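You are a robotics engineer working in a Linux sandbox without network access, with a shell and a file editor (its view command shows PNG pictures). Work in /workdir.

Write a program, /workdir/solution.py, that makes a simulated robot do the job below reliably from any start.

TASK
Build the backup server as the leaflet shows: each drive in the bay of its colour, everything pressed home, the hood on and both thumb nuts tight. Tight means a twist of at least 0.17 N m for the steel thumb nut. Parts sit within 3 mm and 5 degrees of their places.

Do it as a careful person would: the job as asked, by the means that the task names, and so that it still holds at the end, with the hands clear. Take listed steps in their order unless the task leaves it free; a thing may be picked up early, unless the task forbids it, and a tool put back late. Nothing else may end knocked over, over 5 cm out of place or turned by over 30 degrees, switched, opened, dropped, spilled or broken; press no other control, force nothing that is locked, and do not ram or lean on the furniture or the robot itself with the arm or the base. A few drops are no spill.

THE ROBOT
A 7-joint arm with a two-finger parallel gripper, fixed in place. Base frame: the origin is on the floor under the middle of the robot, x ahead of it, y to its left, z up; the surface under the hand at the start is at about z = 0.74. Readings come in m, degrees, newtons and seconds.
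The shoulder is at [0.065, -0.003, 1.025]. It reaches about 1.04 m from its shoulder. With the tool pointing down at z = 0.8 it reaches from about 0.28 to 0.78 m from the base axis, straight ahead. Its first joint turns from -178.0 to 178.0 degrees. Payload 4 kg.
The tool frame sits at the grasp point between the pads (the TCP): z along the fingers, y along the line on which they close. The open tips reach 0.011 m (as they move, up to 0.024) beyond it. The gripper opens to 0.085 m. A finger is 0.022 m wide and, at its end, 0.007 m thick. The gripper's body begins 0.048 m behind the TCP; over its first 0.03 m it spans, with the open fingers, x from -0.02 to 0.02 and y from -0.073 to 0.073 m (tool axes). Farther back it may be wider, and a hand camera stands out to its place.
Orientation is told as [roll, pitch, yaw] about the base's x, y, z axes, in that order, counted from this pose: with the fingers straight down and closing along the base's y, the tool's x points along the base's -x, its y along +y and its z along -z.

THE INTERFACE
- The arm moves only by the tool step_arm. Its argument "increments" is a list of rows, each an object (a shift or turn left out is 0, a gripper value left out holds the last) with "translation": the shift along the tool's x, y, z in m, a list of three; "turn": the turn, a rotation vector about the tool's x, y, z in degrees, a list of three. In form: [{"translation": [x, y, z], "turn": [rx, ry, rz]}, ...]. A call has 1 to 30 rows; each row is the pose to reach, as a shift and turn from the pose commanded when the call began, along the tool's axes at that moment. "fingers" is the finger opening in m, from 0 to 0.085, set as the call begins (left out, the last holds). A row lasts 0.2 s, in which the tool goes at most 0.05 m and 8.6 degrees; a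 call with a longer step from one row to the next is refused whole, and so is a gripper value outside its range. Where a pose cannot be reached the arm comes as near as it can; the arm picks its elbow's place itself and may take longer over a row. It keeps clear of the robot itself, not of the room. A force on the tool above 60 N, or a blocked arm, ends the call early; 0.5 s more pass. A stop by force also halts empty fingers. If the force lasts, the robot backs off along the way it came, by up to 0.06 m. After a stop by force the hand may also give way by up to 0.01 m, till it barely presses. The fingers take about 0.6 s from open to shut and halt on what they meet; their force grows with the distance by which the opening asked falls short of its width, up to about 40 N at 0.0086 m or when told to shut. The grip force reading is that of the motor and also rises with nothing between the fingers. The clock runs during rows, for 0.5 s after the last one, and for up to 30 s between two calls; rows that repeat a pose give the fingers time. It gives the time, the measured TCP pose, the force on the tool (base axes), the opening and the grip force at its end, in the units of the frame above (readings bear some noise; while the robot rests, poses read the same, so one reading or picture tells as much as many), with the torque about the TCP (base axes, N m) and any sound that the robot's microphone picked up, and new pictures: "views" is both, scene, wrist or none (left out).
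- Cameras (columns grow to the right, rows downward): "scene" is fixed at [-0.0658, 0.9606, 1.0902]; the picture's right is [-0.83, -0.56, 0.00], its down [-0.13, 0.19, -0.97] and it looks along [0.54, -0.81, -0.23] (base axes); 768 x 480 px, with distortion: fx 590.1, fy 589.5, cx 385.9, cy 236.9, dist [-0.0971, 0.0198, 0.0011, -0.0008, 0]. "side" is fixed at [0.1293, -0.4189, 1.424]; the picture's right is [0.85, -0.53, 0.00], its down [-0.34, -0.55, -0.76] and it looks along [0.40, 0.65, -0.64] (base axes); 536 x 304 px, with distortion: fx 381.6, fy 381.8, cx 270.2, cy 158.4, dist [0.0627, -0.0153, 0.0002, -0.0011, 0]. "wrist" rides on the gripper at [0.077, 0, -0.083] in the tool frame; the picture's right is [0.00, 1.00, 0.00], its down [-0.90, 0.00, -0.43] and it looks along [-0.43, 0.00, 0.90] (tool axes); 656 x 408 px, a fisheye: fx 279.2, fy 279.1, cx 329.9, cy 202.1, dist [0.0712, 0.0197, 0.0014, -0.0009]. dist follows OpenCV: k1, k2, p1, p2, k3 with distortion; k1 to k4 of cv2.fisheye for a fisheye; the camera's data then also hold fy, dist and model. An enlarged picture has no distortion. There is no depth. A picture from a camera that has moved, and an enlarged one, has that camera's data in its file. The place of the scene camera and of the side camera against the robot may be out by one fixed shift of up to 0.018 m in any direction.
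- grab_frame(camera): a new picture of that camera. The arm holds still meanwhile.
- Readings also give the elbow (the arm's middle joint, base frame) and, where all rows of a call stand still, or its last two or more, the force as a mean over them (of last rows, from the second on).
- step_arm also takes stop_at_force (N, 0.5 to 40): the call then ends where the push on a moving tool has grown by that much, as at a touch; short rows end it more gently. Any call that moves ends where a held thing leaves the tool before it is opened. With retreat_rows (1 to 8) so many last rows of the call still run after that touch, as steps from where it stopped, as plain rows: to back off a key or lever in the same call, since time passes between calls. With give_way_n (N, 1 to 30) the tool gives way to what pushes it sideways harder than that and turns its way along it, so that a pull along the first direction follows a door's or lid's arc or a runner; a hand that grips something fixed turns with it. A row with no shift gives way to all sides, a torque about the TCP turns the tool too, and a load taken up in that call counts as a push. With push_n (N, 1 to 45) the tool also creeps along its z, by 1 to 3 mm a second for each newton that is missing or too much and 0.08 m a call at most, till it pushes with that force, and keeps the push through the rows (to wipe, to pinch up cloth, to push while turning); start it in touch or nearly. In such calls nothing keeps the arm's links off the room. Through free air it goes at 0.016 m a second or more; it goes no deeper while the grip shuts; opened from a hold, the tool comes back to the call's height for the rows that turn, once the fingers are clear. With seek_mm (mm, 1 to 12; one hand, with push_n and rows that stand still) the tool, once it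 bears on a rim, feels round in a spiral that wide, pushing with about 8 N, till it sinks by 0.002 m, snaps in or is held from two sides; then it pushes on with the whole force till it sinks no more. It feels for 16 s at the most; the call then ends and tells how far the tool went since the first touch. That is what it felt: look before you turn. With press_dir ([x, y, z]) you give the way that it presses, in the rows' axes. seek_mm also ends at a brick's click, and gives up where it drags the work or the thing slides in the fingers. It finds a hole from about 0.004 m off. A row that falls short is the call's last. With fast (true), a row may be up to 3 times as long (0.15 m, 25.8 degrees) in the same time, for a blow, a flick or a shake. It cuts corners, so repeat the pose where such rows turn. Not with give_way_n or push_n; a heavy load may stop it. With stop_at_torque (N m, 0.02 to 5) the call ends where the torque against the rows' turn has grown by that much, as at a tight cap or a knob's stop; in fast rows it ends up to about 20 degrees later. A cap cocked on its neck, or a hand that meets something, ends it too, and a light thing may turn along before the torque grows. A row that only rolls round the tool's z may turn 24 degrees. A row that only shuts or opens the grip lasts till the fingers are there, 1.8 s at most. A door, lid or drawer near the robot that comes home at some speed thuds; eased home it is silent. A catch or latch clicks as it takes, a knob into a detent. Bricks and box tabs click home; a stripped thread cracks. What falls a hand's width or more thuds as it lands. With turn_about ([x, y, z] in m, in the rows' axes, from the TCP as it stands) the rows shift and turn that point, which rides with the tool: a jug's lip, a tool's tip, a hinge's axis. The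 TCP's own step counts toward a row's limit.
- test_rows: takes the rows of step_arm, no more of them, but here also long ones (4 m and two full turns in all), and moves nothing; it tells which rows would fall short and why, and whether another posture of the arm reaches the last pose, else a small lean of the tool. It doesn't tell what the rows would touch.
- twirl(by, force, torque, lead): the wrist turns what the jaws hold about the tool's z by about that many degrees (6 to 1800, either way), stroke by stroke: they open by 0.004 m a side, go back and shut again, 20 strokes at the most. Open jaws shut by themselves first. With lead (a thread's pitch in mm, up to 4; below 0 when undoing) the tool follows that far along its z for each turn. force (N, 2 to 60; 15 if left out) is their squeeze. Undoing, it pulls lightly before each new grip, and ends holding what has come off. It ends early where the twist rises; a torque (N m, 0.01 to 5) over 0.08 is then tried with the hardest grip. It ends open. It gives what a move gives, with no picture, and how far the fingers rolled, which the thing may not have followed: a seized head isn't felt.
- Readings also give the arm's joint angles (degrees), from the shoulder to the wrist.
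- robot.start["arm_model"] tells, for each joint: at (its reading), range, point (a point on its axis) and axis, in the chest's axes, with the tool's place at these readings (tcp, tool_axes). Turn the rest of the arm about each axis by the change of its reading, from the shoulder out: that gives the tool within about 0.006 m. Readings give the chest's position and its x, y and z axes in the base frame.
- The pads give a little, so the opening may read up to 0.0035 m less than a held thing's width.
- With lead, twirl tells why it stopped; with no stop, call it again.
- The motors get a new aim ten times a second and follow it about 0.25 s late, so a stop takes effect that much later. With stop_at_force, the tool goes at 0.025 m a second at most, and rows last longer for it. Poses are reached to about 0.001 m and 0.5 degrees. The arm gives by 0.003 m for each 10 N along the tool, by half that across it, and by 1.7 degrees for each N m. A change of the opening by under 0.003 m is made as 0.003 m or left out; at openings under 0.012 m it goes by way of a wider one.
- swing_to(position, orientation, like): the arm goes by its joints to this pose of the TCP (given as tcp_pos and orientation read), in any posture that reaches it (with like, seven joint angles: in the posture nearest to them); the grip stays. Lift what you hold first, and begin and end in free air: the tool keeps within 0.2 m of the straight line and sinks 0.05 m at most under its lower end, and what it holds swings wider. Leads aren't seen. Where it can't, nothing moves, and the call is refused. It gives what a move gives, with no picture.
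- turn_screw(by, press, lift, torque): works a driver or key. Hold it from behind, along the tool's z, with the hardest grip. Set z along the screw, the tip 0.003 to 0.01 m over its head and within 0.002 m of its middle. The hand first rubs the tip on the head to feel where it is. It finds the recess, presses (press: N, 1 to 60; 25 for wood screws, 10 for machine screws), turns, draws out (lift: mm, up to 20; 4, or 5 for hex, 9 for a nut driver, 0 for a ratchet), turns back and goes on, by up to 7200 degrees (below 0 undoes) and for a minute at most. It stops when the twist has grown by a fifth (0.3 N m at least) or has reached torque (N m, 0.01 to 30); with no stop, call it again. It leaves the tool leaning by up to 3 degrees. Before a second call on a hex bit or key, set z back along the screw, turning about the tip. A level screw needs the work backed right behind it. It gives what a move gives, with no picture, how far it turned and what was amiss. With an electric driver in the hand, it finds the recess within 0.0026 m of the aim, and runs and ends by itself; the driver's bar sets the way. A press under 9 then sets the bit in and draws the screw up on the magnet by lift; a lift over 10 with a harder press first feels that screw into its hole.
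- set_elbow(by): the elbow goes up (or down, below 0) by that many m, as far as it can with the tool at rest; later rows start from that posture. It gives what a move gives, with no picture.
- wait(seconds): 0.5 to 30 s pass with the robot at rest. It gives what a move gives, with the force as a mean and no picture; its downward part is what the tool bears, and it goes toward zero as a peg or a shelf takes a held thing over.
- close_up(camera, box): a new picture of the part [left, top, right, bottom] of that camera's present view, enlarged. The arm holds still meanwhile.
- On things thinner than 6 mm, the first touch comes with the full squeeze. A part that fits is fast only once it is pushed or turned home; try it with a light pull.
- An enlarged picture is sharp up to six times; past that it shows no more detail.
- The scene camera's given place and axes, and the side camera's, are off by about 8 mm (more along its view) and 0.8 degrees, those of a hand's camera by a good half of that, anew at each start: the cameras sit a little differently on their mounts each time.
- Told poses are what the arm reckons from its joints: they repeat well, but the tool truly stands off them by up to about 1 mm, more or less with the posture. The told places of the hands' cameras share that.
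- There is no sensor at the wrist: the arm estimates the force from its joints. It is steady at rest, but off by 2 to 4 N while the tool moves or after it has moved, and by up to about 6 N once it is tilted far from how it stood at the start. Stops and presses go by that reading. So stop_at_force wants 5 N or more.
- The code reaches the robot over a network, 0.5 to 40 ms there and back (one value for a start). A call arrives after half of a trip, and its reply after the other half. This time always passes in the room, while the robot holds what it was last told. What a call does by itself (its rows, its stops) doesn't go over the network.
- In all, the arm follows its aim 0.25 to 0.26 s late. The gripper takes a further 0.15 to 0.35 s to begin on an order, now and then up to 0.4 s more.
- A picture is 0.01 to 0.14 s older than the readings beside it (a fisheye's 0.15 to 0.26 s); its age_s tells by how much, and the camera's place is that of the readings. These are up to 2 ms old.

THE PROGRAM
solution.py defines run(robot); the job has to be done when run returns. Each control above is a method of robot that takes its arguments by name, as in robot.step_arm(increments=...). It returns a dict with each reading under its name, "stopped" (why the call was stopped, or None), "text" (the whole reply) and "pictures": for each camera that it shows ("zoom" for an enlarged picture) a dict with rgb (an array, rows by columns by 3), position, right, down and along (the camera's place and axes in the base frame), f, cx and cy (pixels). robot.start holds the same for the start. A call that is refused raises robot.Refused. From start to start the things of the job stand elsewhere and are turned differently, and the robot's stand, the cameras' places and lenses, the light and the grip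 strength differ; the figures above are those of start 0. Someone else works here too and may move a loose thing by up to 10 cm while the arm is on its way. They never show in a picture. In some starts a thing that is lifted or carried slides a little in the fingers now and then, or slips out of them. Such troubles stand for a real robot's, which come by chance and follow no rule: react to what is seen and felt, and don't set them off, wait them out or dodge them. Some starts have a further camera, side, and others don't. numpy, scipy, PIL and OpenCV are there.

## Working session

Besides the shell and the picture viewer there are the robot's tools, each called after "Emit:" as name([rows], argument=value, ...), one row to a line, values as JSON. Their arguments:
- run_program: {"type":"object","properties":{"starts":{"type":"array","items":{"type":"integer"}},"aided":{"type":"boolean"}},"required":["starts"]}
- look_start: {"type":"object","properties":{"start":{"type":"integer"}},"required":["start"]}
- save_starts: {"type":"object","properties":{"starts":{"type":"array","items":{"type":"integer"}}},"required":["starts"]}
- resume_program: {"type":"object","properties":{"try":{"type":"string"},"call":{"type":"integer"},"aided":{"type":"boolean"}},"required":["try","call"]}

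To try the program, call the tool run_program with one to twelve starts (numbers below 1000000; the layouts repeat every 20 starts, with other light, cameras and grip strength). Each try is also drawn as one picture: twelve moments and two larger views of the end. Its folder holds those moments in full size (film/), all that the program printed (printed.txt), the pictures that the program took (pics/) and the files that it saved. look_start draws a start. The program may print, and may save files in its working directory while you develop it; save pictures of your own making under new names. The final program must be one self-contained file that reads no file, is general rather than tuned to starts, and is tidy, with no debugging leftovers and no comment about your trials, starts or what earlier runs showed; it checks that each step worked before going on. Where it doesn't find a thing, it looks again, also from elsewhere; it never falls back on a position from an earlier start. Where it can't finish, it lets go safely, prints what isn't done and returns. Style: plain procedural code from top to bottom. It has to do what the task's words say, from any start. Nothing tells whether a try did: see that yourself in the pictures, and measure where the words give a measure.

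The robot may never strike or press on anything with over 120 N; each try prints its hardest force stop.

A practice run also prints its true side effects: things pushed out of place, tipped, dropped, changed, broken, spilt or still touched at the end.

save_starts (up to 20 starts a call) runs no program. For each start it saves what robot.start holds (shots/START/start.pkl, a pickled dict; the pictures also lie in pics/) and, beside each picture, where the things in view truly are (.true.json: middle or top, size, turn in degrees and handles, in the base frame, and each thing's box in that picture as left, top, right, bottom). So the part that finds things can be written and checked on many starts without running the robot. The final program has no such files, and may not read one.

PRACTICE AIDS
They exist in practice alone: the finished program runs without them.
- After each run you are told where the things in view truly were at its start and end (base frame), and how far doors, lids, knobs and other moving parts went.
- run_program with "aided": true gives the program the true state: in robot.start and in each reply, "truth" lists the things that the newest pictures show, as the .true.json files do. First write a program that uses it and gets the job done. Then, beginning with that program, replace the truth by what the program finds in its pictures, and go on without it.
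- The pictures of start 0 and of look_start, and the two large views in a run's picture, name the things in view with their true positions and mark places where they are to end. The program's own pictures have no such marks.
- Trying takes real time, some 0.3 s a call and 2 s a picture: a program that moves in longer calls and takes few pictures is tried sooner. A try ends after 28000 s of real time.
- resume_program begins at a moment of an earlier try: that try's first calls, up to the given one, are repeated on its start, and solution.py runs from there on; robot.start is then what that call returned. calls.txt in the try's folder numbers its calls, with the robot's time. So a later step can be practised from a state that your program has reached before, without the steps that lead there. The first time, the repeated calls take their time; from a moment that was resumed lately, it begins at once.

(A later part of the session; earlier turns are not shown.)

```bash
cd /workdir && ls && ls src && wc -l src/*.py && cat src/a_kit.py src/b_move.py
```

```text
build.sh
dev
pics
runs
shots
solution.py
src
src_v1
start0
tab.py
v
a_kit.py
b_move.py
c_look.py
d_fit.py
e_parts.py
f_find.py
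g_plan.py
h_job.py
x_survey.py
y_shim.py
  269 src/a_kit.py
  161 src/b_move.py
   71 src/c_look.py
  320 src/d_fit.py
  260 src/e_parts.py
   81 src/f_find.py
  134 src/g_plan.py
  237 src/h_job.py
   11 src/x_survey.py
   91 src/y_shim.py
 1635 total
"""Builds the backup server in the order of its leaflet.

The hand camera is calibrated on the server base and every part is found by matching its
model to the pictures. Each part is then gripped, measured in the hand, pressed home and
checked. Lengths are in metres unless a table says mm; poses are 4 x 4 matrices.
"""
import itertools

import cv2
import numpy as np
from scipy.optimize import least_squares
from scipy.spatial.transform import Rotation

MM = 0.001
UP = np.array([0.0, 0.0, 1.0])
TOOL_DOWN = np.diag([-1.0, 1.0, -1.0])
TABLE_Z = 0.74
OVER_ALL = TABLE_Z + 0.17
SURE, DOUBTFUL = 0.72, 0.55

# The server in mm, from the middle of its foot: x along the bays, y across them, z up.
# Slots: middle x, y, outer length x, y, height of the rim, wall.
SLOTS = {
    'near memory': (-58, 52, 11.2, 75.2, 38, 2),
    'far memory': (-31, 52, 11.2, 75.2, 38, 2),
    'boot stick': (-50, -90, 9.6, 17.2, 42, 1.7),
    'heat sink': (-45, -30, 47.2, 47.2, 35.5, 2),
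    'fan': (18, -70, 67.2, 27.2, 48, 2),
    'filter': (18, -101, 67.2, 13.2, 48, 2),
    'blue drive': (28, -34, 77.2, 22.2, 58, 2),
    'green drive': (28, -1, 77.2, 22.2, 58, 2),
    'yellow drive': (28, 32, 77.2, 22.2, 58, 2),
    'orange drive': (28, 65, 77.2, 22.2, 58, 2),
    'red drive': (28, 98, 77.2, 22.2, 58, 2),
}
STUDS = {'near nut': (-60, 105), 'far nut': (60, -105)}
FLOOR, STUD_TOP, HOOD_TOP, HOOD_SEAT, NUT_SEAT = 30.0, 150.0, 140.0, 161.5, 148.0
BOARD_SIZE = (330.0, 830.0, 8.0)

# Parts in mm, as they stand in the server. The hood is reckoned from the bar of its handle.
# size: of what is gripped; blunt: how much smaller its rounded edges make it look;
# depth: how far the fingertips go below its top; holder: size of the wooden holder that
# it may stand in; latch: it snaps when pressed home.
KINDS = {
    'memory': dict(size=(4, 68, 30), blunt=0.6, depth=14, holder=(14, 79, 8), latch=True),
    'stick': dict(size=(9, 18, 44), blunt=0.6, depth=17, holder=(18, 27, 12), latch=True),
    'sink': dict(size=(40, 40, 32), depth=19, latch=True),
    'fan': dict(size=(60, 20, 60), blunt=0.4, depth=24, holder=(70, 30, 10)),
    'filter': dict(size=(60, 6, 75), depth=20, holder=(70, 16, 15)),
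    'drive': dict(size=(70, 15, 100), blunt=0.3, depth=25, holder=(80, 25, 18), latch=True),
    'hood': dict(size=(16, 100, 13), blunt=1.5, depth=19),
    'nut': dict(size=(24, 24, 15), depth=10),
    'fan holder': dict(size=(70, 30, 10)),
}
HOOD_LEGS = [((0, y, -15.5), (12, 12, 18)) for y in (-42, 42)]
HOOD_BODY = ((0, 0, -84.5), (154, 244, 126))

PAINTS = {'red': (130, 30, 30), 'orange': (150, 75, 25), 'yellow': (150, 120, 30), 'green': (40, 100, 50),
          'blue': (35, 60, 130), 'white': (140, 140, 140)}

# Colours against the board's: logarithms of red / green, blue / green and brightness.
SHADES = [('board', -0.03, 0.05, 0.2), ('board', -0.03, 0.03, -0.5), ('wood', 0.33, -0.45, 0.5), ('wood', 0.36, -0.47, -0.3),
          ('black', 0.17, -0.14, -0.65), ('black', 0.12, -0.1, -1.4), ('steel', 0.18, -0.17, 0.5), ('steel', 0.17, -0.15, 1.2),
          ('dark green', -0.25, -0.35, -0.3), ('green', -0.5, -0.72, 0.0), ('red', 1.23, -0.26, -0.1),
          ('orange', 0.77, -0.93, 0.1), ('yellow', 0.34, -1.2, 0.3), ('blue', -0.23, 0.42, 0.0), ('purple', 0.53, 0.45, 0.0),
          ('other', -0.8, -0.15, -0.2), ('other', 0.7, -0.5, -0.2)]

# The leaflet's steps: name, kind, colour.
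STEPS = [
    ('far memory', 'memory', 'dark green'), ('near memory', 'memory', 'dark green'),
    ('boot stick', 'stick', 'purple'), ('heat sink', 'sink', 'steel'),
    ('fan', 'fan', 'black'), ('filter', 'filter', 'steel'),
    ('blue drive', 'drive', 'blue'), ('green drive', 'drive', 'green'),
    ('yellow drive', 'drive', 'yellow'), ('orange drive', 'drive', 'orange'),
    ('red drive', 'drive', 'red'), ('hood', 'hood', 'black'),
    ('near nut', 'nut', 'steel'), ('far nut', 'nut', 'steel'),
]

# What the program knows: the last reading, the camera's mount, the base, the board, the parts.
world = {}


# ---------------------------------------------------------------- poses and boxes

def turn(vector):
    """Rotation matrix of a rotation vector in degrees."""
    return Rotation.from_rotvec(np.asarray(vector, float), degrees=True).as_matrix()


def turn_vector(matrix):
    return Rotation.from_matrix(matrix).as_rotvec(degrees=True)


def pose(place=(0, 0, 0), axes=np.eye(3)):
    result = np.eye(4)
    result[:3, :3], result[:3, 3] = axes, place
    return result


def inverse(frame):
    return pose(-frame[:3, :3].T @ frame[:3, 3], frame[:3, :3].T)


def shifted(frame, shift):
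    return pose(frame[:3, 3] + shift, frame[:3, :3])


def nudged(frame, change):
    """The frame shifted by change[:3] and turned by change[3:] degrees, along its own axes."""
    return frame @ pose(change[:3], turn(change[3:]))


def carry(frame, points):
    return np.asarray(points) @ frame[:3, :3].T + frame[:3, 3]


def unit(vector):
    return vector / (np.linalg.norm(vector, axis=-1, keepdims=True) + 1e-12)


def angle(a, b):
    return np.degrees(np.arccos(np.clip(np.sum(unit(a) * unit(b), axis=-1), -1, 1)))


def apart(a, b):
    """Distance and angle between two poses."""
    return np.linalg.norm(a[:3, 3] - b[:3, 3]), np.linalg.norm(turn_vector(a[:3, :3].T @ b[:3, :3]))


def tilt_and_yaw(axes):
    """Splits a rotation into a turn about the vertical and a tilt that follows it."""
    tilt = unit(np.cross(UP, axes[:, 2]) + [1e-9, 0, 0]) * angle(UP, axes[:, 2])
    level = turn(-tilt) @ axes
    return tilt, np.degrees(np.arctan2(level[1, 0], level[0, 0]))


def levelled(frame):
    return pose(frame[:3, 3], turn(UP * tilt_and_yaw(frame[:3, :3])[1]))


def boxes(frame, shapes):
    """Boxes as (pose, half sizes) from (middle, size) in mm."""
    return [(frame @ pose(np.multiply(middle, MM)), np.multiply(size, MM / 2)) for middle, size in shapes]


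def stack(solids):
    return np.array([frame for frame, _ in solids]), np.array([half for _, half in solids])


def clearance(movers, fixed, sweep=np.zeros(3)):
    """Least gap between two sets of boxes while the first is swept along a line; below 0 they meet."""
    (frames_a, half_a), (frames_b, half_b) = stack(movers), stack(fixed)
    offset = frames_b[None, :, :3, 3] - frames_a[:, None, :3, 3] - sweep / 2
    spans_a = np.abs(frames_a[:, :3, :3] * half_a[:, None]).sum(2) + np.abs(sweep) / 2
    spans_b = np.abs(frames_b[:, :3, :3] * half_b[:, None]).sum(2)
    i, j = np.nonzero((np.abs(offset) - spans_a[:, None] - spans_b[None]).max(2) < 0.04)
    if len(i) == 0:
        return 0.04
    a, b = frames_a[i, :3, :3].transpose(0, 2, 1), frames_b[j, :3, :3].transpose(0, 2, 1)
    crossed = np.cross(a[:, :, None], b[:, None]).reshape(-1, 9, 3)
    axes = np.concatenate([a, b, crossed, np.cross(a, sweep), np.cross(b, sweep)], axis=1)
    usable = np.linalg.norm(axes, axis=2) > 1e-5
    axes = unit(axes)
    gaps = (np.abs(axes @ offset[i, j, :, None]) - np.abs(axes @ a.transpose(0, 2, 1)) @ half_a[i, :, None]
            - np.abs(axes @ b.transpose(0, 2, 1)) @ half_b[j, :, None])[..., 0] - np.abs(axes @ sweep) / 2
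    return min(np.where(usable, gaps, -1).max(1).min(), 0.04)


def hidden(eye, points, solids):
    """Which points are covered by a box, seen from the eye."""
    if not solids:
        return np.zeros(len(points), bool)
    frames, half = stack(solids)
    start = np.einsum('bj,bjk->bk', eye - frames[:, :3, 3], frames[:, :3, :3])[:, None]
    ray = (points - eye) @ frames[:, :3, :3] + 1e-12
    near, far = (-half[:, None] - start) / ray, (half[:, None] - start) / ray
    enter, leave = np.minimum(near, far).max(2), np.maximum(near, far).min(2)
    return ((enter < leave) & (enter > 0) & (enter < 0.99)).any(0)


# ---------------------------------------------------------------- models of the hand and the kit

def tip_reach(opening):
    """How far the fingertips stand beyond the TCP."""
    return np.sqrt(0.0575 ** 2 - (opening / 2 - 0.0055) ** 2) - 0.033


def hand_boxes(tool, opening):
    """Four boxes for the fingers, then their links, the body and the cameras."""
    gap, tip = opening / 2 / MM, tip_reach(opening) / MM
    widest = 62 + 0.3 * gap
    spans = [(-11, 11, side * gap, side * (gap + thick), tip - back, tip - front)
             for side in (-1, 1) for thick, back, front in ((7, 5, 0), (13.5, 38, 5))]
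    spans += [(-14, 14, -gap - 33, gap + 33, tip - 58, tip - 38),
              (-20, 20, -min(gap + 48, widest), min(gap + 48, widest), tip - 75, tip - 58),
              (-20, 20, -widest, widest, -100, tip - 75), (-38, 38, -38, 38, -330, -100),
              (-54, -20, -17, 17, -120, -82), (55, 97, -20, 20, -120, -84), (32, 77, -42, 42, -162, -120)]
    spans = np.reshape(spans, (-1, 3, 2))
    return boxes(tool, zip(spans.mean(2), np.ptp(spans, axis=2)))


def size_of(kind):
    return np.multiply(KINDS[kind]['size'], MM)


def part_boxes(kind, frame):
    shapes = [((0, 0, 0), KINDS[kind]['size'])]
    return boxes(frame, shapes + (HOOD_LEGS + [HOOD_BODY] if kind == 'hood' else []))


def lowest_point(solids):
    return min(frame[2, 3] - np.abs(frame[2, :3]) @ half for frame, half in solids)


def standing_height(kind):
    """Height of a part's origin over what it stands on."""
    return -lowest_point(part_boxes(kind, np.eye(4)))


def seat_of(name):
    """Where a part belongs, given where the base now stands."""
    if name == 'hood':
        place = (0, 0, HOOD_SEAT)
    elif name in STUDS:
        place = (*STUDS[name], NUT_SEAT)
    else:
        place = (*SLOTS[name][:2], FLOOR + KINDS[world['parts'][name]['kind']]['size'][2] / 2)
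    return world['base'] @ pose(np.multiply(place, MM))


def base_boxes():
    shapes = [((0, 0, 10), (162, 252, 20)), ((0, 0, 25), (148, 238, 10))]
    shapes += [((x, y, (FLOOR + top) / 2), (lx, ly, top - FLOOR)) for x, y, lx, ly, top, _ in SLOTS.values()]
    shapes += [((x, y, (FLOOR + STUD_TOP) / 2), (10, 10, STUD_TOP - FLOOR)) for x, y in STUDS.values()]
    return boxes(world['base'], shapes)


def loose_boxes(without=(), opaque=False):
    """Boxes of the parts whose places are known."""
    solids = []
    for name, part in world['parts'].items():
        if part['pose'] is not None and name not in without:
            shapes = part_boxes(part['kind'], part['pose'])
            solids += shapes[:3] if opaque else shapes
    return solids


def holder_boxes():
    solids = []
    for kind, frame in world['stands']:
        size = KINDS[kind]['holder']
        solids += boxes(shifted(frame, -UP * standing_height(kind)), [((0, 0, size[2] / 2), size)])
    return solids


def airspace():
    """A box that reaches over everything on the table."""
    return [(pose((0.6, 0, TABLE_Z)), np.array([1.0, 1.2, OVER_ALL - TABLE_Z]))]


def obstacles(without=()):
    """Everything that the hand has to keep off, including the leaflet and whatever lies beyond the board's ends."""
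    if world['base'] is None:
        return [(shifted(frame, UP * 0.09), half) for frame, half in airspace()]
    board = world['board']
    ground = boxes(board, [((0, 0, -1.5 - BOARD_SIZE[2] / 2), BOARD_SIZE), ((0, 0, -29.5), (2000, 2400, 40)),
                           ((150, 660, 30), (400, 400, 80)), ((150, -660, 30), (400, 400, 80))])
    leaflet = boxes(board @ pose((0.175, 0, -0.008), turn([0, -55, 0])), [((170, 0, -20), (340, 420, 40))])
    return ground + leaflet + base_boxes() + holder_boxes() + loose_boxes(without)


# ---------------------------------------------------------------- moving the arm

def take_reading(reply):
    world['reading'] = reply
    world['snaps'] += any('heard' in line and 'snap' in line for line in reply['text'].splitlines())
    axes = Rotation.from_euler('xyz', reply['orientation'], degrees=True).as_matrix() @ TOOL_DOWN
    world['tool'] = pose(reply['tcp_pos'], axes)
    return reply


def tool_axes(yaw, tilt=np.zeros(3)):
    return turn(tilt) @ turn(UP * yaw) @ TOOL_DOWN


def wrist_of(tool):
    """The wrist's place, from the shoulder."""
    return tool[:3, 3] - world['links'][2] * tool[:3, 2] - world['shoulder']


def joints_for(tool, slack=0):
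    """Joint angles that put the tool there with the elbow up, or None if a joint would near its limit."""
    upper, fore, _ = world['links']
    wrist = wrist_of(tool)
    span = np.linalg.norm(wrist)
    if not 0.27 < span <= world['reach'] + 1e-6 or np.hypot(*wrist[:2]) < 0.14:
        return None
    hinge = unit(np.cross(UP, wrist))
    lift = np.degrees(np.arccos((upper ** 2 + span ** 2 - fore ** 2) / (2 * upper * span)))
    upper_arm = turn(-hinge * lift) @ wrist / span
    forearm = unit(wrist - upper * upper_arm)
    bend = unit(np.cross(forearm, tool[:3, 2]))
    joints = np.array([
        np.degrees(np.arctan2(wrist[1], wrist[0])), angle(UP, upper_arm), 0, angle(upper_arm, forearm),
        np.degrees(np.arctan2(np.cross(bend, hinge) @ forearm, bend @ hinge)), angle(forearm, tool[:3, 2]),
        np.degrees(np.arctan2(np.cross(bend, tool[:3, 1]) @ tool[:3, 2], -bend @ tool[:3, 1]))])
    beyond = max(abs(joints[4]) - 110, 18 - joints[5], joints[5] - 110, abs(joints[6]) - 165)
    return joints if beyond < slack else None


def within_reach(tool):
    """The pose, drawn in level toward the shoulder if it lies too far out."""
    wrist = wrist_of(tool)
    out = np.hypot(*wrist[:2])
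    room = np.sqrt(max(world['reach'] ** 2 - wrist[2] ** 2, 0.01))
    return shifted(tool, -np.append(wrist[:2], 0) * max(0, 1 - room / out))


def follow(path, hold=1, **options):
    """Runs through the poses, one to a row, and stays at the last one for some more rows."""
    if 'fingers' in options:
        world['opening'] = options['fingers']
    path = list(path) + [path[-1]] * hold
    origin = world['tool']
    for first in range(0, len(path), 30):
        steps = [inverse(origin) @ frame for frame in path[first:first + 30]]
        rows = [{'translation': step[:3, 3].tolist(), 'turn': turn_vector(step[:3, :3]).tolist()} for step in steps]
        reply = take_reading(world['robot'].step_arm(increments=rows, **options))
        origin = path[first + len(rows) - 1]
        if reply['stopped'] or 'short by' in reply['text']:
            return reply['stopped'] or 'out of reach'
    return None


def between(start, end, stride=0.04, lead=pose(axes=TOOL_DOWN), laps=0):
    """Poses from start to end; the frame `lead`, which rides with the tool, goes straight and tilts least."""
    a, b = start @ lead, end @ lead
    (tilt_a, yaw_a), (tilt_b, yaw_b) = tilt_and_yaw(a[:3, :3]), tilt_and_yaw(b[:3, :3])
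    swing = (yaw_b - yaw_a + 180) % 360 - 180
    swing -= 360 * laps * np.sign(swing)
    rotation = abs(swing) + np.linalg.norm(tilt_b - tilt_a)
    length = np.linalg.norm(b[:3, 3] - a[:3, 3]) + np.radians(rotation) * np.linalg.norm(lead[:3, 3])
    count = int(max(length / stride, rotation / 8)) + 1
    back = inverse(lead)
    return [pose(a[:3, 3] + (b[:3, 3] - a[:3, 3]) * t, turn(tilt_a + (tilt_b - tilt_a) * t) @ turn(UP * (yaw_a + swing * t))) @ back
            for t in np.arange(1, count + 1) / count]


def slide(goal, stride=0.02, hold=1, **options):
    """A straight move; returns why it stopped early, or None."""
    return follow(between(world['tool'], goal, stride), hold, **options)


def set_fingers(opening):
    return follow([world['tool']], hold=1, fingers=float(np.clip(opening, 0, 0.085)))


def moving_boxes(tool, load=None, slid=True):
    """The hand and its load, both where it was gripped and where it may have slid down to.

    A load is (the part's name, its pose in the tool's frame, its width)."""
    if load is None:
        return hand_boxes(tool, max(world['opening'], world['reading']['grip_width']))
    name, held, width = load
    kind = world['parts'][name]['kind']
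    lower = part_boxes(kind, shifted(tool @ held, -UP * 0.8 * KINDS[kind]['depth'] * MM))
    return hand_boxes(tool, width) + part_boxes(kind, tool @ held) + lower * slid


def route(start, goal, load=None):
    """A path up and across, and one down, that are in reach and keep off everything known; or None."""
    fixed = obstacles(without=load[:1] if load else ())
    lead = load[1] if load and load[0] == 'hood' else pose(axes=TOOL_DOWN)
    heights = [lowest_point(moving_boxes(frame, load, slid=False)) for frame in (start, goal)]
    ends = [clearance(moving_boxes(frame, load), fixed) for frame in (start, goal)]
    for margin, rise, inward, laps in itertools.product((0.015, 0.006), np.arange(0, 0.14, 0.02), (0, 0.12, -0.12), (0, 1)):
        level = max(*heights, OVER_ALL + MM) + rise
        over = [shifted(frame, UP * (level - height if rise or height < OVER_ALL else 0)) for frame, height in zip((start, goal), heights)]
        across = between(*over, lead=lead, laps=laps)
        outward = unit((over[0][:3, 3] + over[1][:3, 3]) * [1, 1, 0])
        bow = np.sin(np.linspace(0, np.pi, len(across) + 1)[1:]) * inward
        across = [shifted(frame, -outward * amount) for frame, amount in zip(across, bow)]
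        if min(lowest_point(moving_boxes(frame, load, slid=False)) for frame in across) < OVER_ALL:
            continue
        legs = [(between(start, over[0]), min(ends[0] - MM, margin)), (across, margin), (between(over[1], goal), min(ends[1] - MM, margin))]
        path = [(within_reach(frame), need) for frames, need in legs for frame in frames]
        if path_is_free(start, path, load, fixed):
            frames, split = [frame for frame, _ in path], len(legs[0][0]) + len(across)
            return frames[:split], frames[split:]
    return None


def path_is_free(start, path, load, fixed):
    last, roll = start, None
    for frame, _ in path:
        joints = joints_for(frame, slack=6)
        if joints is None or apart(last, frame)[0] > 0.049 or roll is not None and abs(joints[6] - roll) > 60:
            return False
        last, roll = frame, joints[6]
    before = [start] + [frame for frame, _ in path]
    return all(clearance(moving_boxes(frame, load), fixed, last[:3, 3] - frame[:3, 3]) >= need
               for last, (frame, need) in zip(before, path))


def swing(goal):
    """Goes by the joints to the pose, with the elbow up. For free air only."""
    angles = Rotation.from_matrix(goal[:3, :3] @ TOOL_DOWN).as_euler('xyz', degrees=True)
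    take_reading(world['robot'].swing_to(position=goal[:3, 3].tolist(), orientation=angles.tolist(),
                                         like=joints_for(goal).tolist()))


def travel(goal, load=None, **options):
    """Moves to the goal, feeling its way once it is down among the things; returns why it did not get there, or None."""
    legs = route(world['tool'], goal, load)
    if legs is None:
        return 'no way there'
    low = [frame for frame in legs[1] if lowest_point(moving_boxes(frame, load)) < OVER_ALL]
    stop = follow(legs[0] + legs[1][:len(legs[1]) - len(low)], hold=1 if low else 2, **options)
    return stop or (follow(low, stop_at_force=12) if low else None)


def rise(height, **options):
    """Goes straight up, as far as the arm reaches."""
    return follow([within_reach(frame) for frame in between(world['tool'], shifted(world['tool'], UP * height), 0.015)], **options)


def press(force, rows=10, **options):
    """Pushes straight down."""
    down = world['tool'][:3, :3].T @ -UP
    return follow([world['tool']] * rows, hold=0, push_n=force, press_dir=down.tolist(), **options)
```

```bash
cd /workdir && cat src/g_plan.py src/h_job.py
```

```text
# ---------------------------------------------------------------- choosing grasps

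def pad_area(kind, tool, width):
    """How many square millimetres of a pad bear on the part; the tool is given in the part's frame."""
    pad = np.stack(np.meshgrid(np.arange(-10.5, 11), [0], -np.arange(0.5, 30)), -1).reshape(-1, 3) * MM + UP * tip_reach(width)
    return np.sum((np.abs(carry(tool, pad)) < size_of(kind) / 2).all(1))


def grips(kind, frame):
    """Ways to hold a part that stands or lies at that pose: (cost, the tool in the part's frame, width)."""
    size, depth = size_of(kind), KINDS[kind]['depth'] * MM
    leans = (0, 7, -7, 15, -15, 22, -22, 30, -30, 38, -38, 45, -45, 52, -52, 60, -60, 75, -75, 90, -90, 105, -105, 135, -135, 180)
    offsets = (0, 0.01, -0.01, 0.02, -0.02) if kind == 'hood' else (0,)
    for yaw, lean, offset, short in itertools.product(range(0, 360, 15 if kind == 'nut' else 90), leans, offsets, (0, 0.2, 0.4)):
        axes = tool_axes(yaw) @ turn([0, lean, 0])
        slope = angle(frame[:3, :3] @ axes[:, 2], -UP)
        width = size[0] - 0.6 * MM if kind == 'nut' else np.abs(axes[:, 1]) @ size
        if slope > 62 or width > 0.072:
            continue
        spot = np.array([0, offset, (size[2] / 2 - (0.6 - short) * depth) * (abs(lean) <= 60)])
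        tool = pose(spot + axes[:, 2] * (0.4 * depth - tip_reach(width)), axes)
        over = lowest_point(hand_boxes(frame @ tool, width)[:4]) - ground_under(frame[:3, 3])
        tool = shifted(tool, frame[2, :3] * max(1.2 * MM - over, 0))
        area = pad_area(kind, tool, width)
        if area >= 6:
            across = 0.3 if kind == 'sink' and yaw % 180 else 20 * (width - min(size[:2])) * (kind != 'nut')
            yield slope / 40 + 60 * abs(offset) + 2 * short + across + 30 / area, tool, width


def room_for(name, frame, grip, fixed, gaps):
    """How far to open the fingers beyond the part to come down on it at that pose, and what that costs; or None."""
    _, grasp, width = grip
    tool, body = frame @ grasp, part_boxes(world['parts'][name]['kind'], frame)
    joints = joints_for(tool)
    if joints is None or joints_for(shifted(tool, UP * 0.045)) is None:
        return None
    options = []
    for gap in gaps:
        hand = hand_boxes(tool, width + 2 * gap) + hand_boxes(tool, width)[:4]
        room = min(clearance(hand, fixed + body[1:], UP * 0.12), clearance(hand[4:-4], body[:1]))
        if room > 0.5 * MM:
            options.append((max(4 - room / MM, 0) / 3 + (gaps[0] - gap) * 60 + max(abs(joints[6]) - 90, 0) / 300, width + 2 * gap))
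        if room > 4 * MM:
            break
    return min(options, default=None)


def takeable(name, frame):
    """The grips with which the hand can take the part at that pose: (cost, grip, opening), the simplest first."""
    fixed = obstacles([name])
    options = []
    for grip in grips(world['parts'][name]['kind'], frame):
        room = room_for(name, frame, grip, fixed, [gap * MM for gap in (7, 4.5, 2.5)])
        if room:
            options.append((grip[0] + room[0], grip, room[1]))
    return sorted(options, key=lambda option: option[0])


def entry_height(name):
    """How far over its seat a part is when it meets its slot or stud."""
    if name == 'hood':
        return STUD_TOP * MM - HOOD_SEAT * MM + standing_height('hood')
    return (STUD_TOP + 7.5 - NUT_SEAT if name in STUDS else SLOTS[name][4] - FLOOR) * MM


def hover_over(name, goal, held, seated):
    """The tool's pose with the part just over its goal."""
    return within_reach(shifted(goal, UP * (0.013 + (entry_height(name) if seated else 0.018))) @ inverse(held))


def best_move(name, frame, options, place, seated=False):
    """The simplest of these grips that takes the part from that pose to the place: (grip, opening, its turn there); or None."""
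    kind, fixed = world['parts'][name]['kind'], obstacles([name])
    moves = []
    for (cost, grip, opening), (k, twist) in itertools.product(options, enumerate(symmetries(kind))):
        goal = place @ pose(axes=twist)
        slope = angle((goal @ grip[1])[:3, 2], -UP)
        upset = kind in ('memory', 'stick', 'filter', 'drive') and k > 0 and frame[2, 2] > 0.8
        if slope < 63:
            moves.append((cost + 3 * upset + slope / 80 + apart(goal, frame)[1] / 600, grip, opening, twist))
    best, least, dead_ends = None, np.inf, 0
    for cost, grip, opening, twist in sorted(moves, key=lambda move: move[0]):
        if cost >= least or dead_ends > 8:
            break
        goal, held = place @ pose(axes=twist), inverse(grip[1])
        room = room_for(name, goal, grip, fixed, [3 * MM, 2 * MM])
        height = entry_height(name) + 0.015 if seated else 0
        if room and cost + room[0] < least and joints_for(shifted(goal @ grip[1], UP * height)) is not None:
            if route(shifted(frame @ grip[1], UP * 0.03), hover_over(name, goal, held, seated), (name, held, grip[2])):
                best, least = (grip, opening, twist), cost + room[0]
            else:
                dead_ends += 1
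    return best


def resting_places(name, frame):
    """Places to put a part down for a new grip: empty holders, then free spots, upright and as it lies now."""
    kind = world['parts'][name]['kind']
    others = loose_boxes([name])
    for stand_kind, stand in sorted(world['stands'], key=lambda stand: apart(stand[1], frame)[0]):
        if stand_kind == kind and clearance(part_boxes(kind, stand), others) > 3 * MM:
            yield stand
    tilt = pose(axes=frame[:3, :3] if frame[2, 2] < 0.8 else np.eye(3))
    face = np.abs(tilt[2, :3]).argmax()
    flat = turn(unit(np.cross(tilt[:3, face] * tilt[2, face], UP)) * angle(tilt[:3, face] * tilt[2, face], UP)) @ tilt[:3, :3]
    spots = [carry(world['board'], (x, y, 0)) for x in np.arange(-0.11, 0.1, 0.025) for y in np.arange(-0.36, 0.37, 0.025)]
    spots.sort(key=lambda spot: np.linalg.norm(spot - frame[:3, 3]) + np.linalg.norm(spot - world['base'][:3, 3]))
    fixed = obstacles([name])[2:]
    for axes in [np.eye(3)] * (kind in ('sink', 'fan', 'hood', 'nut')) + [flat] * int(frame[2, 2] < 0.8):
        used = []
        for spot, yaw in itertools.product(spots, range(0, 360, 45)):
            place = pose(spot, turn(UP * yaw) @ axes)
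            place = shifted(place, UP * (spot[2] - lowest_point(part_boxes(kind, place))))
            fresh = all(yaw != other[1] or np.linalg.norm(spot - other[0]) > 0.06 for other in used)
            if fresh and len(used) < 40 and clearance(part_boxes(kind, place), fixed) > (0.012 if kind == 'hood' else 0.03):
                used.append((spot, yaw))
                yield place


def plan_move(name, frame, detours=2):
    """A grip and a goal for the part at that pose: its seat (None), or else a place from which it gets there."""
    options = takeable(name, frame)
    move = best_move(name, frame, options, seat_of(name), seated=True)
    if move or not detours or not options:
        return move and (*move, None)
    for place in resting_places(name, frame):
        if detours < 2 and place[2, 2] < 0.8:
            break
        move = best_move(name, frame, options, place)
        if move and plan_move(name, place @ pose(axes=move[2]), int(place[2, 2] < 0.8)):
            return (*move, place)
    return None


# ---------------------------------------------------------------- picking and placing

def top_of(name):
    part = world['parts'][name]
    return part['pose'][2, 3] + np.abs(part['pose'][2, :3]) @ size_of(part['kind']) / 2


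def holding(width):
    return abs(world['reading']['grip_width'] + 1.5 * MM - width) < min(4.5 * MM, 0.75 * width)


def let_go():
    """Opens the fingers just clear of whatever is between them and leaves upward."""
    set_fingers(world['reading']['grip_width'] + 6 * MM)
    rise(0.04, stop_at_force=12)


def still_there(name):
    """A last look from just over a part; less will do where a new search has found it at the same place."""
    part = world['parts'][name]
    view = snapshot(part['pose'][:3, 3], 0.025 + max(size_of(part['kind'])) / 2)
    edges, cover = model_of(part['kind'])[0], known_boxes([name])
    found, share = fit_edges([view], edges, part['pose'], np.array([0.7 * MM] * 3 + [0.4] * 3), cover, (1.2 * MM, 0.7 * MM))
    again = np.linalg.norm(part['pose'][:3, 3] - part['checked']) < 3 * MM
    part['checked'] = part['pose'][:3, 3]
    return (share + 1.5 * balance([view], found, edges, cover)) / 2 > (0.3 if again else DOUBTFUL)


def pick_up(name, grip, opening):
    """Takes the part and lifts it a little; returns the load, or None with the hand clear."""
    part = world['parts'][name]
    _, grasp, width = grip
    tool = part['pose'] @ grasp
    height = np.clip(top_of(name) + 0.022 - lowest_point(hand_boxes(tool, opening)), 0.03, 0.06)
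    set_fingers(opening)
    if travel(within_reach(shifted(tool, UP * height))):
        rise(0.03)
        part['pose'] = None
        return None
    if not still_there(name):
        return None
    if slide(shifted(tool, UP * (height - 0.012))) or slide(tool, stop_at_force=9) and apart(world['tool'], tool)[0] > 2.5 * MM:
        rise(0.05)
        return None
    set_fingers(0)
    part['handled'] = True
    held = pose((inverse(world['tool']) @ part['pose'])[:3, 3] * [1, 0, 1], inverse(grasp)[:3, :3])
    if not holding(width) or rise(0.03, stop_at_force=20) or not holding(width):
        let_go()
        return None
    return name, held, width


def set_down(load, goal):
    """Carries the load to a resting place and lowers it till it bears; False if it didn't get there."""
    name, held, width = load
    if travel(hover_over(name, goal, held, False), load) == 'no way there' or not holding(width):
        return False
    slide(shifted(goal, -UP * MM) @ inverse(held), stride=0.004, stop_at_force=6)
    return holding(width)


def bring_over_seat(load, twist):
    """Carries the load to just over its seat and looks where the base now stands; False if it didn't get there."""
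    name, held, width = load
    for _ in range(3):
        goal = seat_of(name) @ pose(axes=twist)
        stop = travel(hover_over(name, goal, held, True), load)
        if stop == 'no way there' or not holding(width):
            return False
        if stop:
            rise(0.015)
        view = snapshot(carry(world['base'], (0, 0, 0.05)), 0.13) if name == 'hood' else snapshot(goal[:3, 3] + UP * 0.02, 0.09)
        follow_base([view], loose_boxes([name], opaque=True) + part_boxes(world['parts'][name]['kind'], world['tool'] @ held)[:3])
        if np.linalg.norm((seat_of(name) - goal)[:3, 3]) < 5 * MM:
            return True
    return False


def insert(load, twist):
    """Lowers the load into its slot or onto its studs, feels for the way in where it catches, and presses it home.

    False if it stays on the rim or leaves the hand."""
    name, held, width = load
    part = world['parts'][name]
    goal = seat_of(name) @ pose(axes=twist)
    rim = (STUD_TOP - HOOD_TOP + 3) * MM if name == 'hood' else entry_height(name)

    def on_rim():
        return (world['tool'] @ held)[2, 3] - goal[2, 3] > rim - 3 * MM
    for spiral in (4, 9):
        snaps = world['snaps']
        if not slide(shifted(goal, UP * (entry_height(name) + 5 * MM)) @ inverse(held), stop_at_force=12):
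            slide(goal @ inverse(held), stride=0.004, stop_at_force=7)
        if holding(width) and (on_rim() or name in STUDS):
            press(8, seek_mm=spiral)
        if holding(width) and name not in STUDS:
            press(40, give_way_n=2)
        if not holding(width):
            return False
        press(2, rows=6, give_way_n=2)
        part.update(fast=world['snaps'] > snaps, presses=0)
        if part['fast'] or not on_rim():
            return True
        rise(0.012, stop_at_force=15)
    return False


def move_part(name):
    """Takes a part from where it is to its seat, or to a place for a better grip; puts it back if it can't."""
    part = world['parts'][name]
    origin = part['pose']
    move = plan_move(name, origin)
    if move is None:
        part['pose'] = None
        return
    grip, opening, twist, place = move
    load = pick_up(name, grip, opening)
    if load is None:
        return
    placed = bring_over_seat(load, twist) and insert(load, twist) if place is None else set_down(load, place @ pose(axes=twist))
    if not placed and holding(load[2]) and not set_down(load, origin) and holding(load[2]):
        rise(TABLE_Z - lowest_point(moving_boxes(world['tool'], load, slid=False)), stop_at_force=6)
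    end = world['tool'] @ load[1]
    if holding(load[2]):
        part['pose'] = end
    elif np.linalg.norm((end - origin)[:2, 3]) > 0.07:
        part['pose'] = shifted(end, UP * (ground_under(end[:3, 3]) + standing_height(part['kind']) - end[2, 3]))
    let_go()


# ---------------------------------------------------------------- making parts fast

def check_seat(name):
    """Looks at the base and at a part that should be in its seat; False if the part isn't seen there."""
    part = world['parts'][name]
    if part['pose'] is None or np.linalg.norm((part['pose'] - seat_of(name))[:2, 3]) > 0.012:
        return False
    views = look_round(name, seat_of(name), 0.1)
    base = follow_base(views, loose_boxes(opaque=True)) if len(views) == 2 else None
    if base is None:
        return False
    seen = base @ inverse(world['base'])
    guess = shifted(seen @ seat_of(name), UP * 2 * MM)
    found, sureness = closest_fit(views, name, guess[None], leeways(1, 3, 1.5, 8 if name in STUDS else 1))
    if sureness > DOUBTFUL:
        part['pose'] = nearest_twin(part['kind'], inverse(seen) @ found, seat_of(name))
    return sureness > DOUBTFUL and height_in_seat(name) is not None


def height_in_seat(name):
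    """How high a part stands over its seat; None if it is not in its slot or on its stud."""
    part, seat = world['parts'][name], seat_of(name)
    offset = (part['pose'] - seat)[:3, 3]
    askew = apart(nearest_twin(part['kind'], part['pose'], seat), seat)[1] > 4.5
    if name in STUDS:
        askew = angle(part['pose'][:3, 2], UP) > 10
    return None if askew or np.hypot(*offset[:2]) > 2.8 * MM or not -3 * MM < offset[2] < max(entry_height(name), 0.015) else offset[2]


def press_on_top(name):
    """Presses a part home with the tips of the shut fingers."""
    part = world['parts'][name]
    top, fixed = np.append(part['pose'][:2, 3], top_of(name)), obstacles([name])
    yaw = tilt_and_yaw(part['pose'][:3, :3])[1]
    for lean, spin in itertools.product((0, 10, -10, 20, -20, 30, -30, 40, -40), (180, 90, 270, 0)):
        axes = tool_axes(yaw + spin) @ turn([0, lean, 0])
        tool = pose(top - axes[:, 2] * tip_reach(0) + axes[:, 0] * 0.011 * np.sign(np.round(axes[2, 0], 2)), axes)
        hover = shifted(tool, UP * 0.012)
        if joints_for(hover) is not None and clearance(hand_boxes(shifted(tool, -UP * 5 * MM), 0), fixed, UP * 0.1) > 3 * MM:
            set_fingers(0)
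            snaps = world['snaps']
            if travel(hover) is None and slide(shifted(tool, -UP * 6 * MM), stride=0.004, stop_at_force=8):
                press(45)
                if KINDS[part['kind']].get('latch') and world['snaps'] == snaps:
                    rise(-4 * MM, hold=3)
                part['fast'] = part['fast'] or world['snaps'] > snaps
                press(2, rows=6)
            rise(0.03)
            return


def tighten(name):
    """Runs a nut down its stud until the twist has risen."""
    part = world['parts'][name]
    spot = np.append(seat_of(name)[:2, 3], top_of(name) - 8 * MM)
    inward = unit(np.cross(UP, spot - world['shoulder']))
    yaw = np.degrees(np.arctan2(*(spot - world['shoulder'])[1::-1])) + 180
    for lean in np.arange(0, 15, 0.5):
        axes = tool_axes(yaw, -inward * lean)
        tool = pose(spot - axes[:, 2] * tip_reach(0.0235), axes)
        if joints_for(tool) is not None:
            break
    set_fingers(0.036)
    stop = travel(within_reach(shifted(tool, UP * 0.02))) or slide(tool, stop_at_force=9)
    for _ in range(5):
        stop = stop or take_reading(world['robot'].twirl(by=1800, force=15, torque=0.25, lead=1.0))['stopped']
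    part['fast'] = bool(stop) and 'torque asked for' in stop
    set_fingers(0.036)
    rise(0.04, stop_at_force=12)


def install(name):
    """Brings a part home, whatever happens to it on the way; False if that can't be done."""
    part = world['parts'][name]
    for _ in range(12):
        if not check_seat(name) and not locate(name):
            return False
        height = height_in_seat(name)
        unproven = not part['fast'] and (name in STUDS or KINDS[part['kind']].get('latch') and part['presses'] < 2)
        if height is None:
            move_part(name)
        elif height < 2 * MM and not unproven:
            part.update(home=True, pose=seat_of(name))
            return True
        elif name in STUDS:
            tighten(name)
        else:
            press_on_top(name)
            part['presses'] += 1
    return False


def run(robot):
    wake_up(robot)
    if not find_base():
        print('Not done: the server base was not found.')
        return
    take_stock()
    for name, _, _ in STEPS:
        if not install(name):
            break
    rise(0.05)
    left = [name for name, part in world['parts'].items() if not part['home']]
    print('Not done: ' + ', '.join(left) + '.' if left else 'The server is built.')
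```

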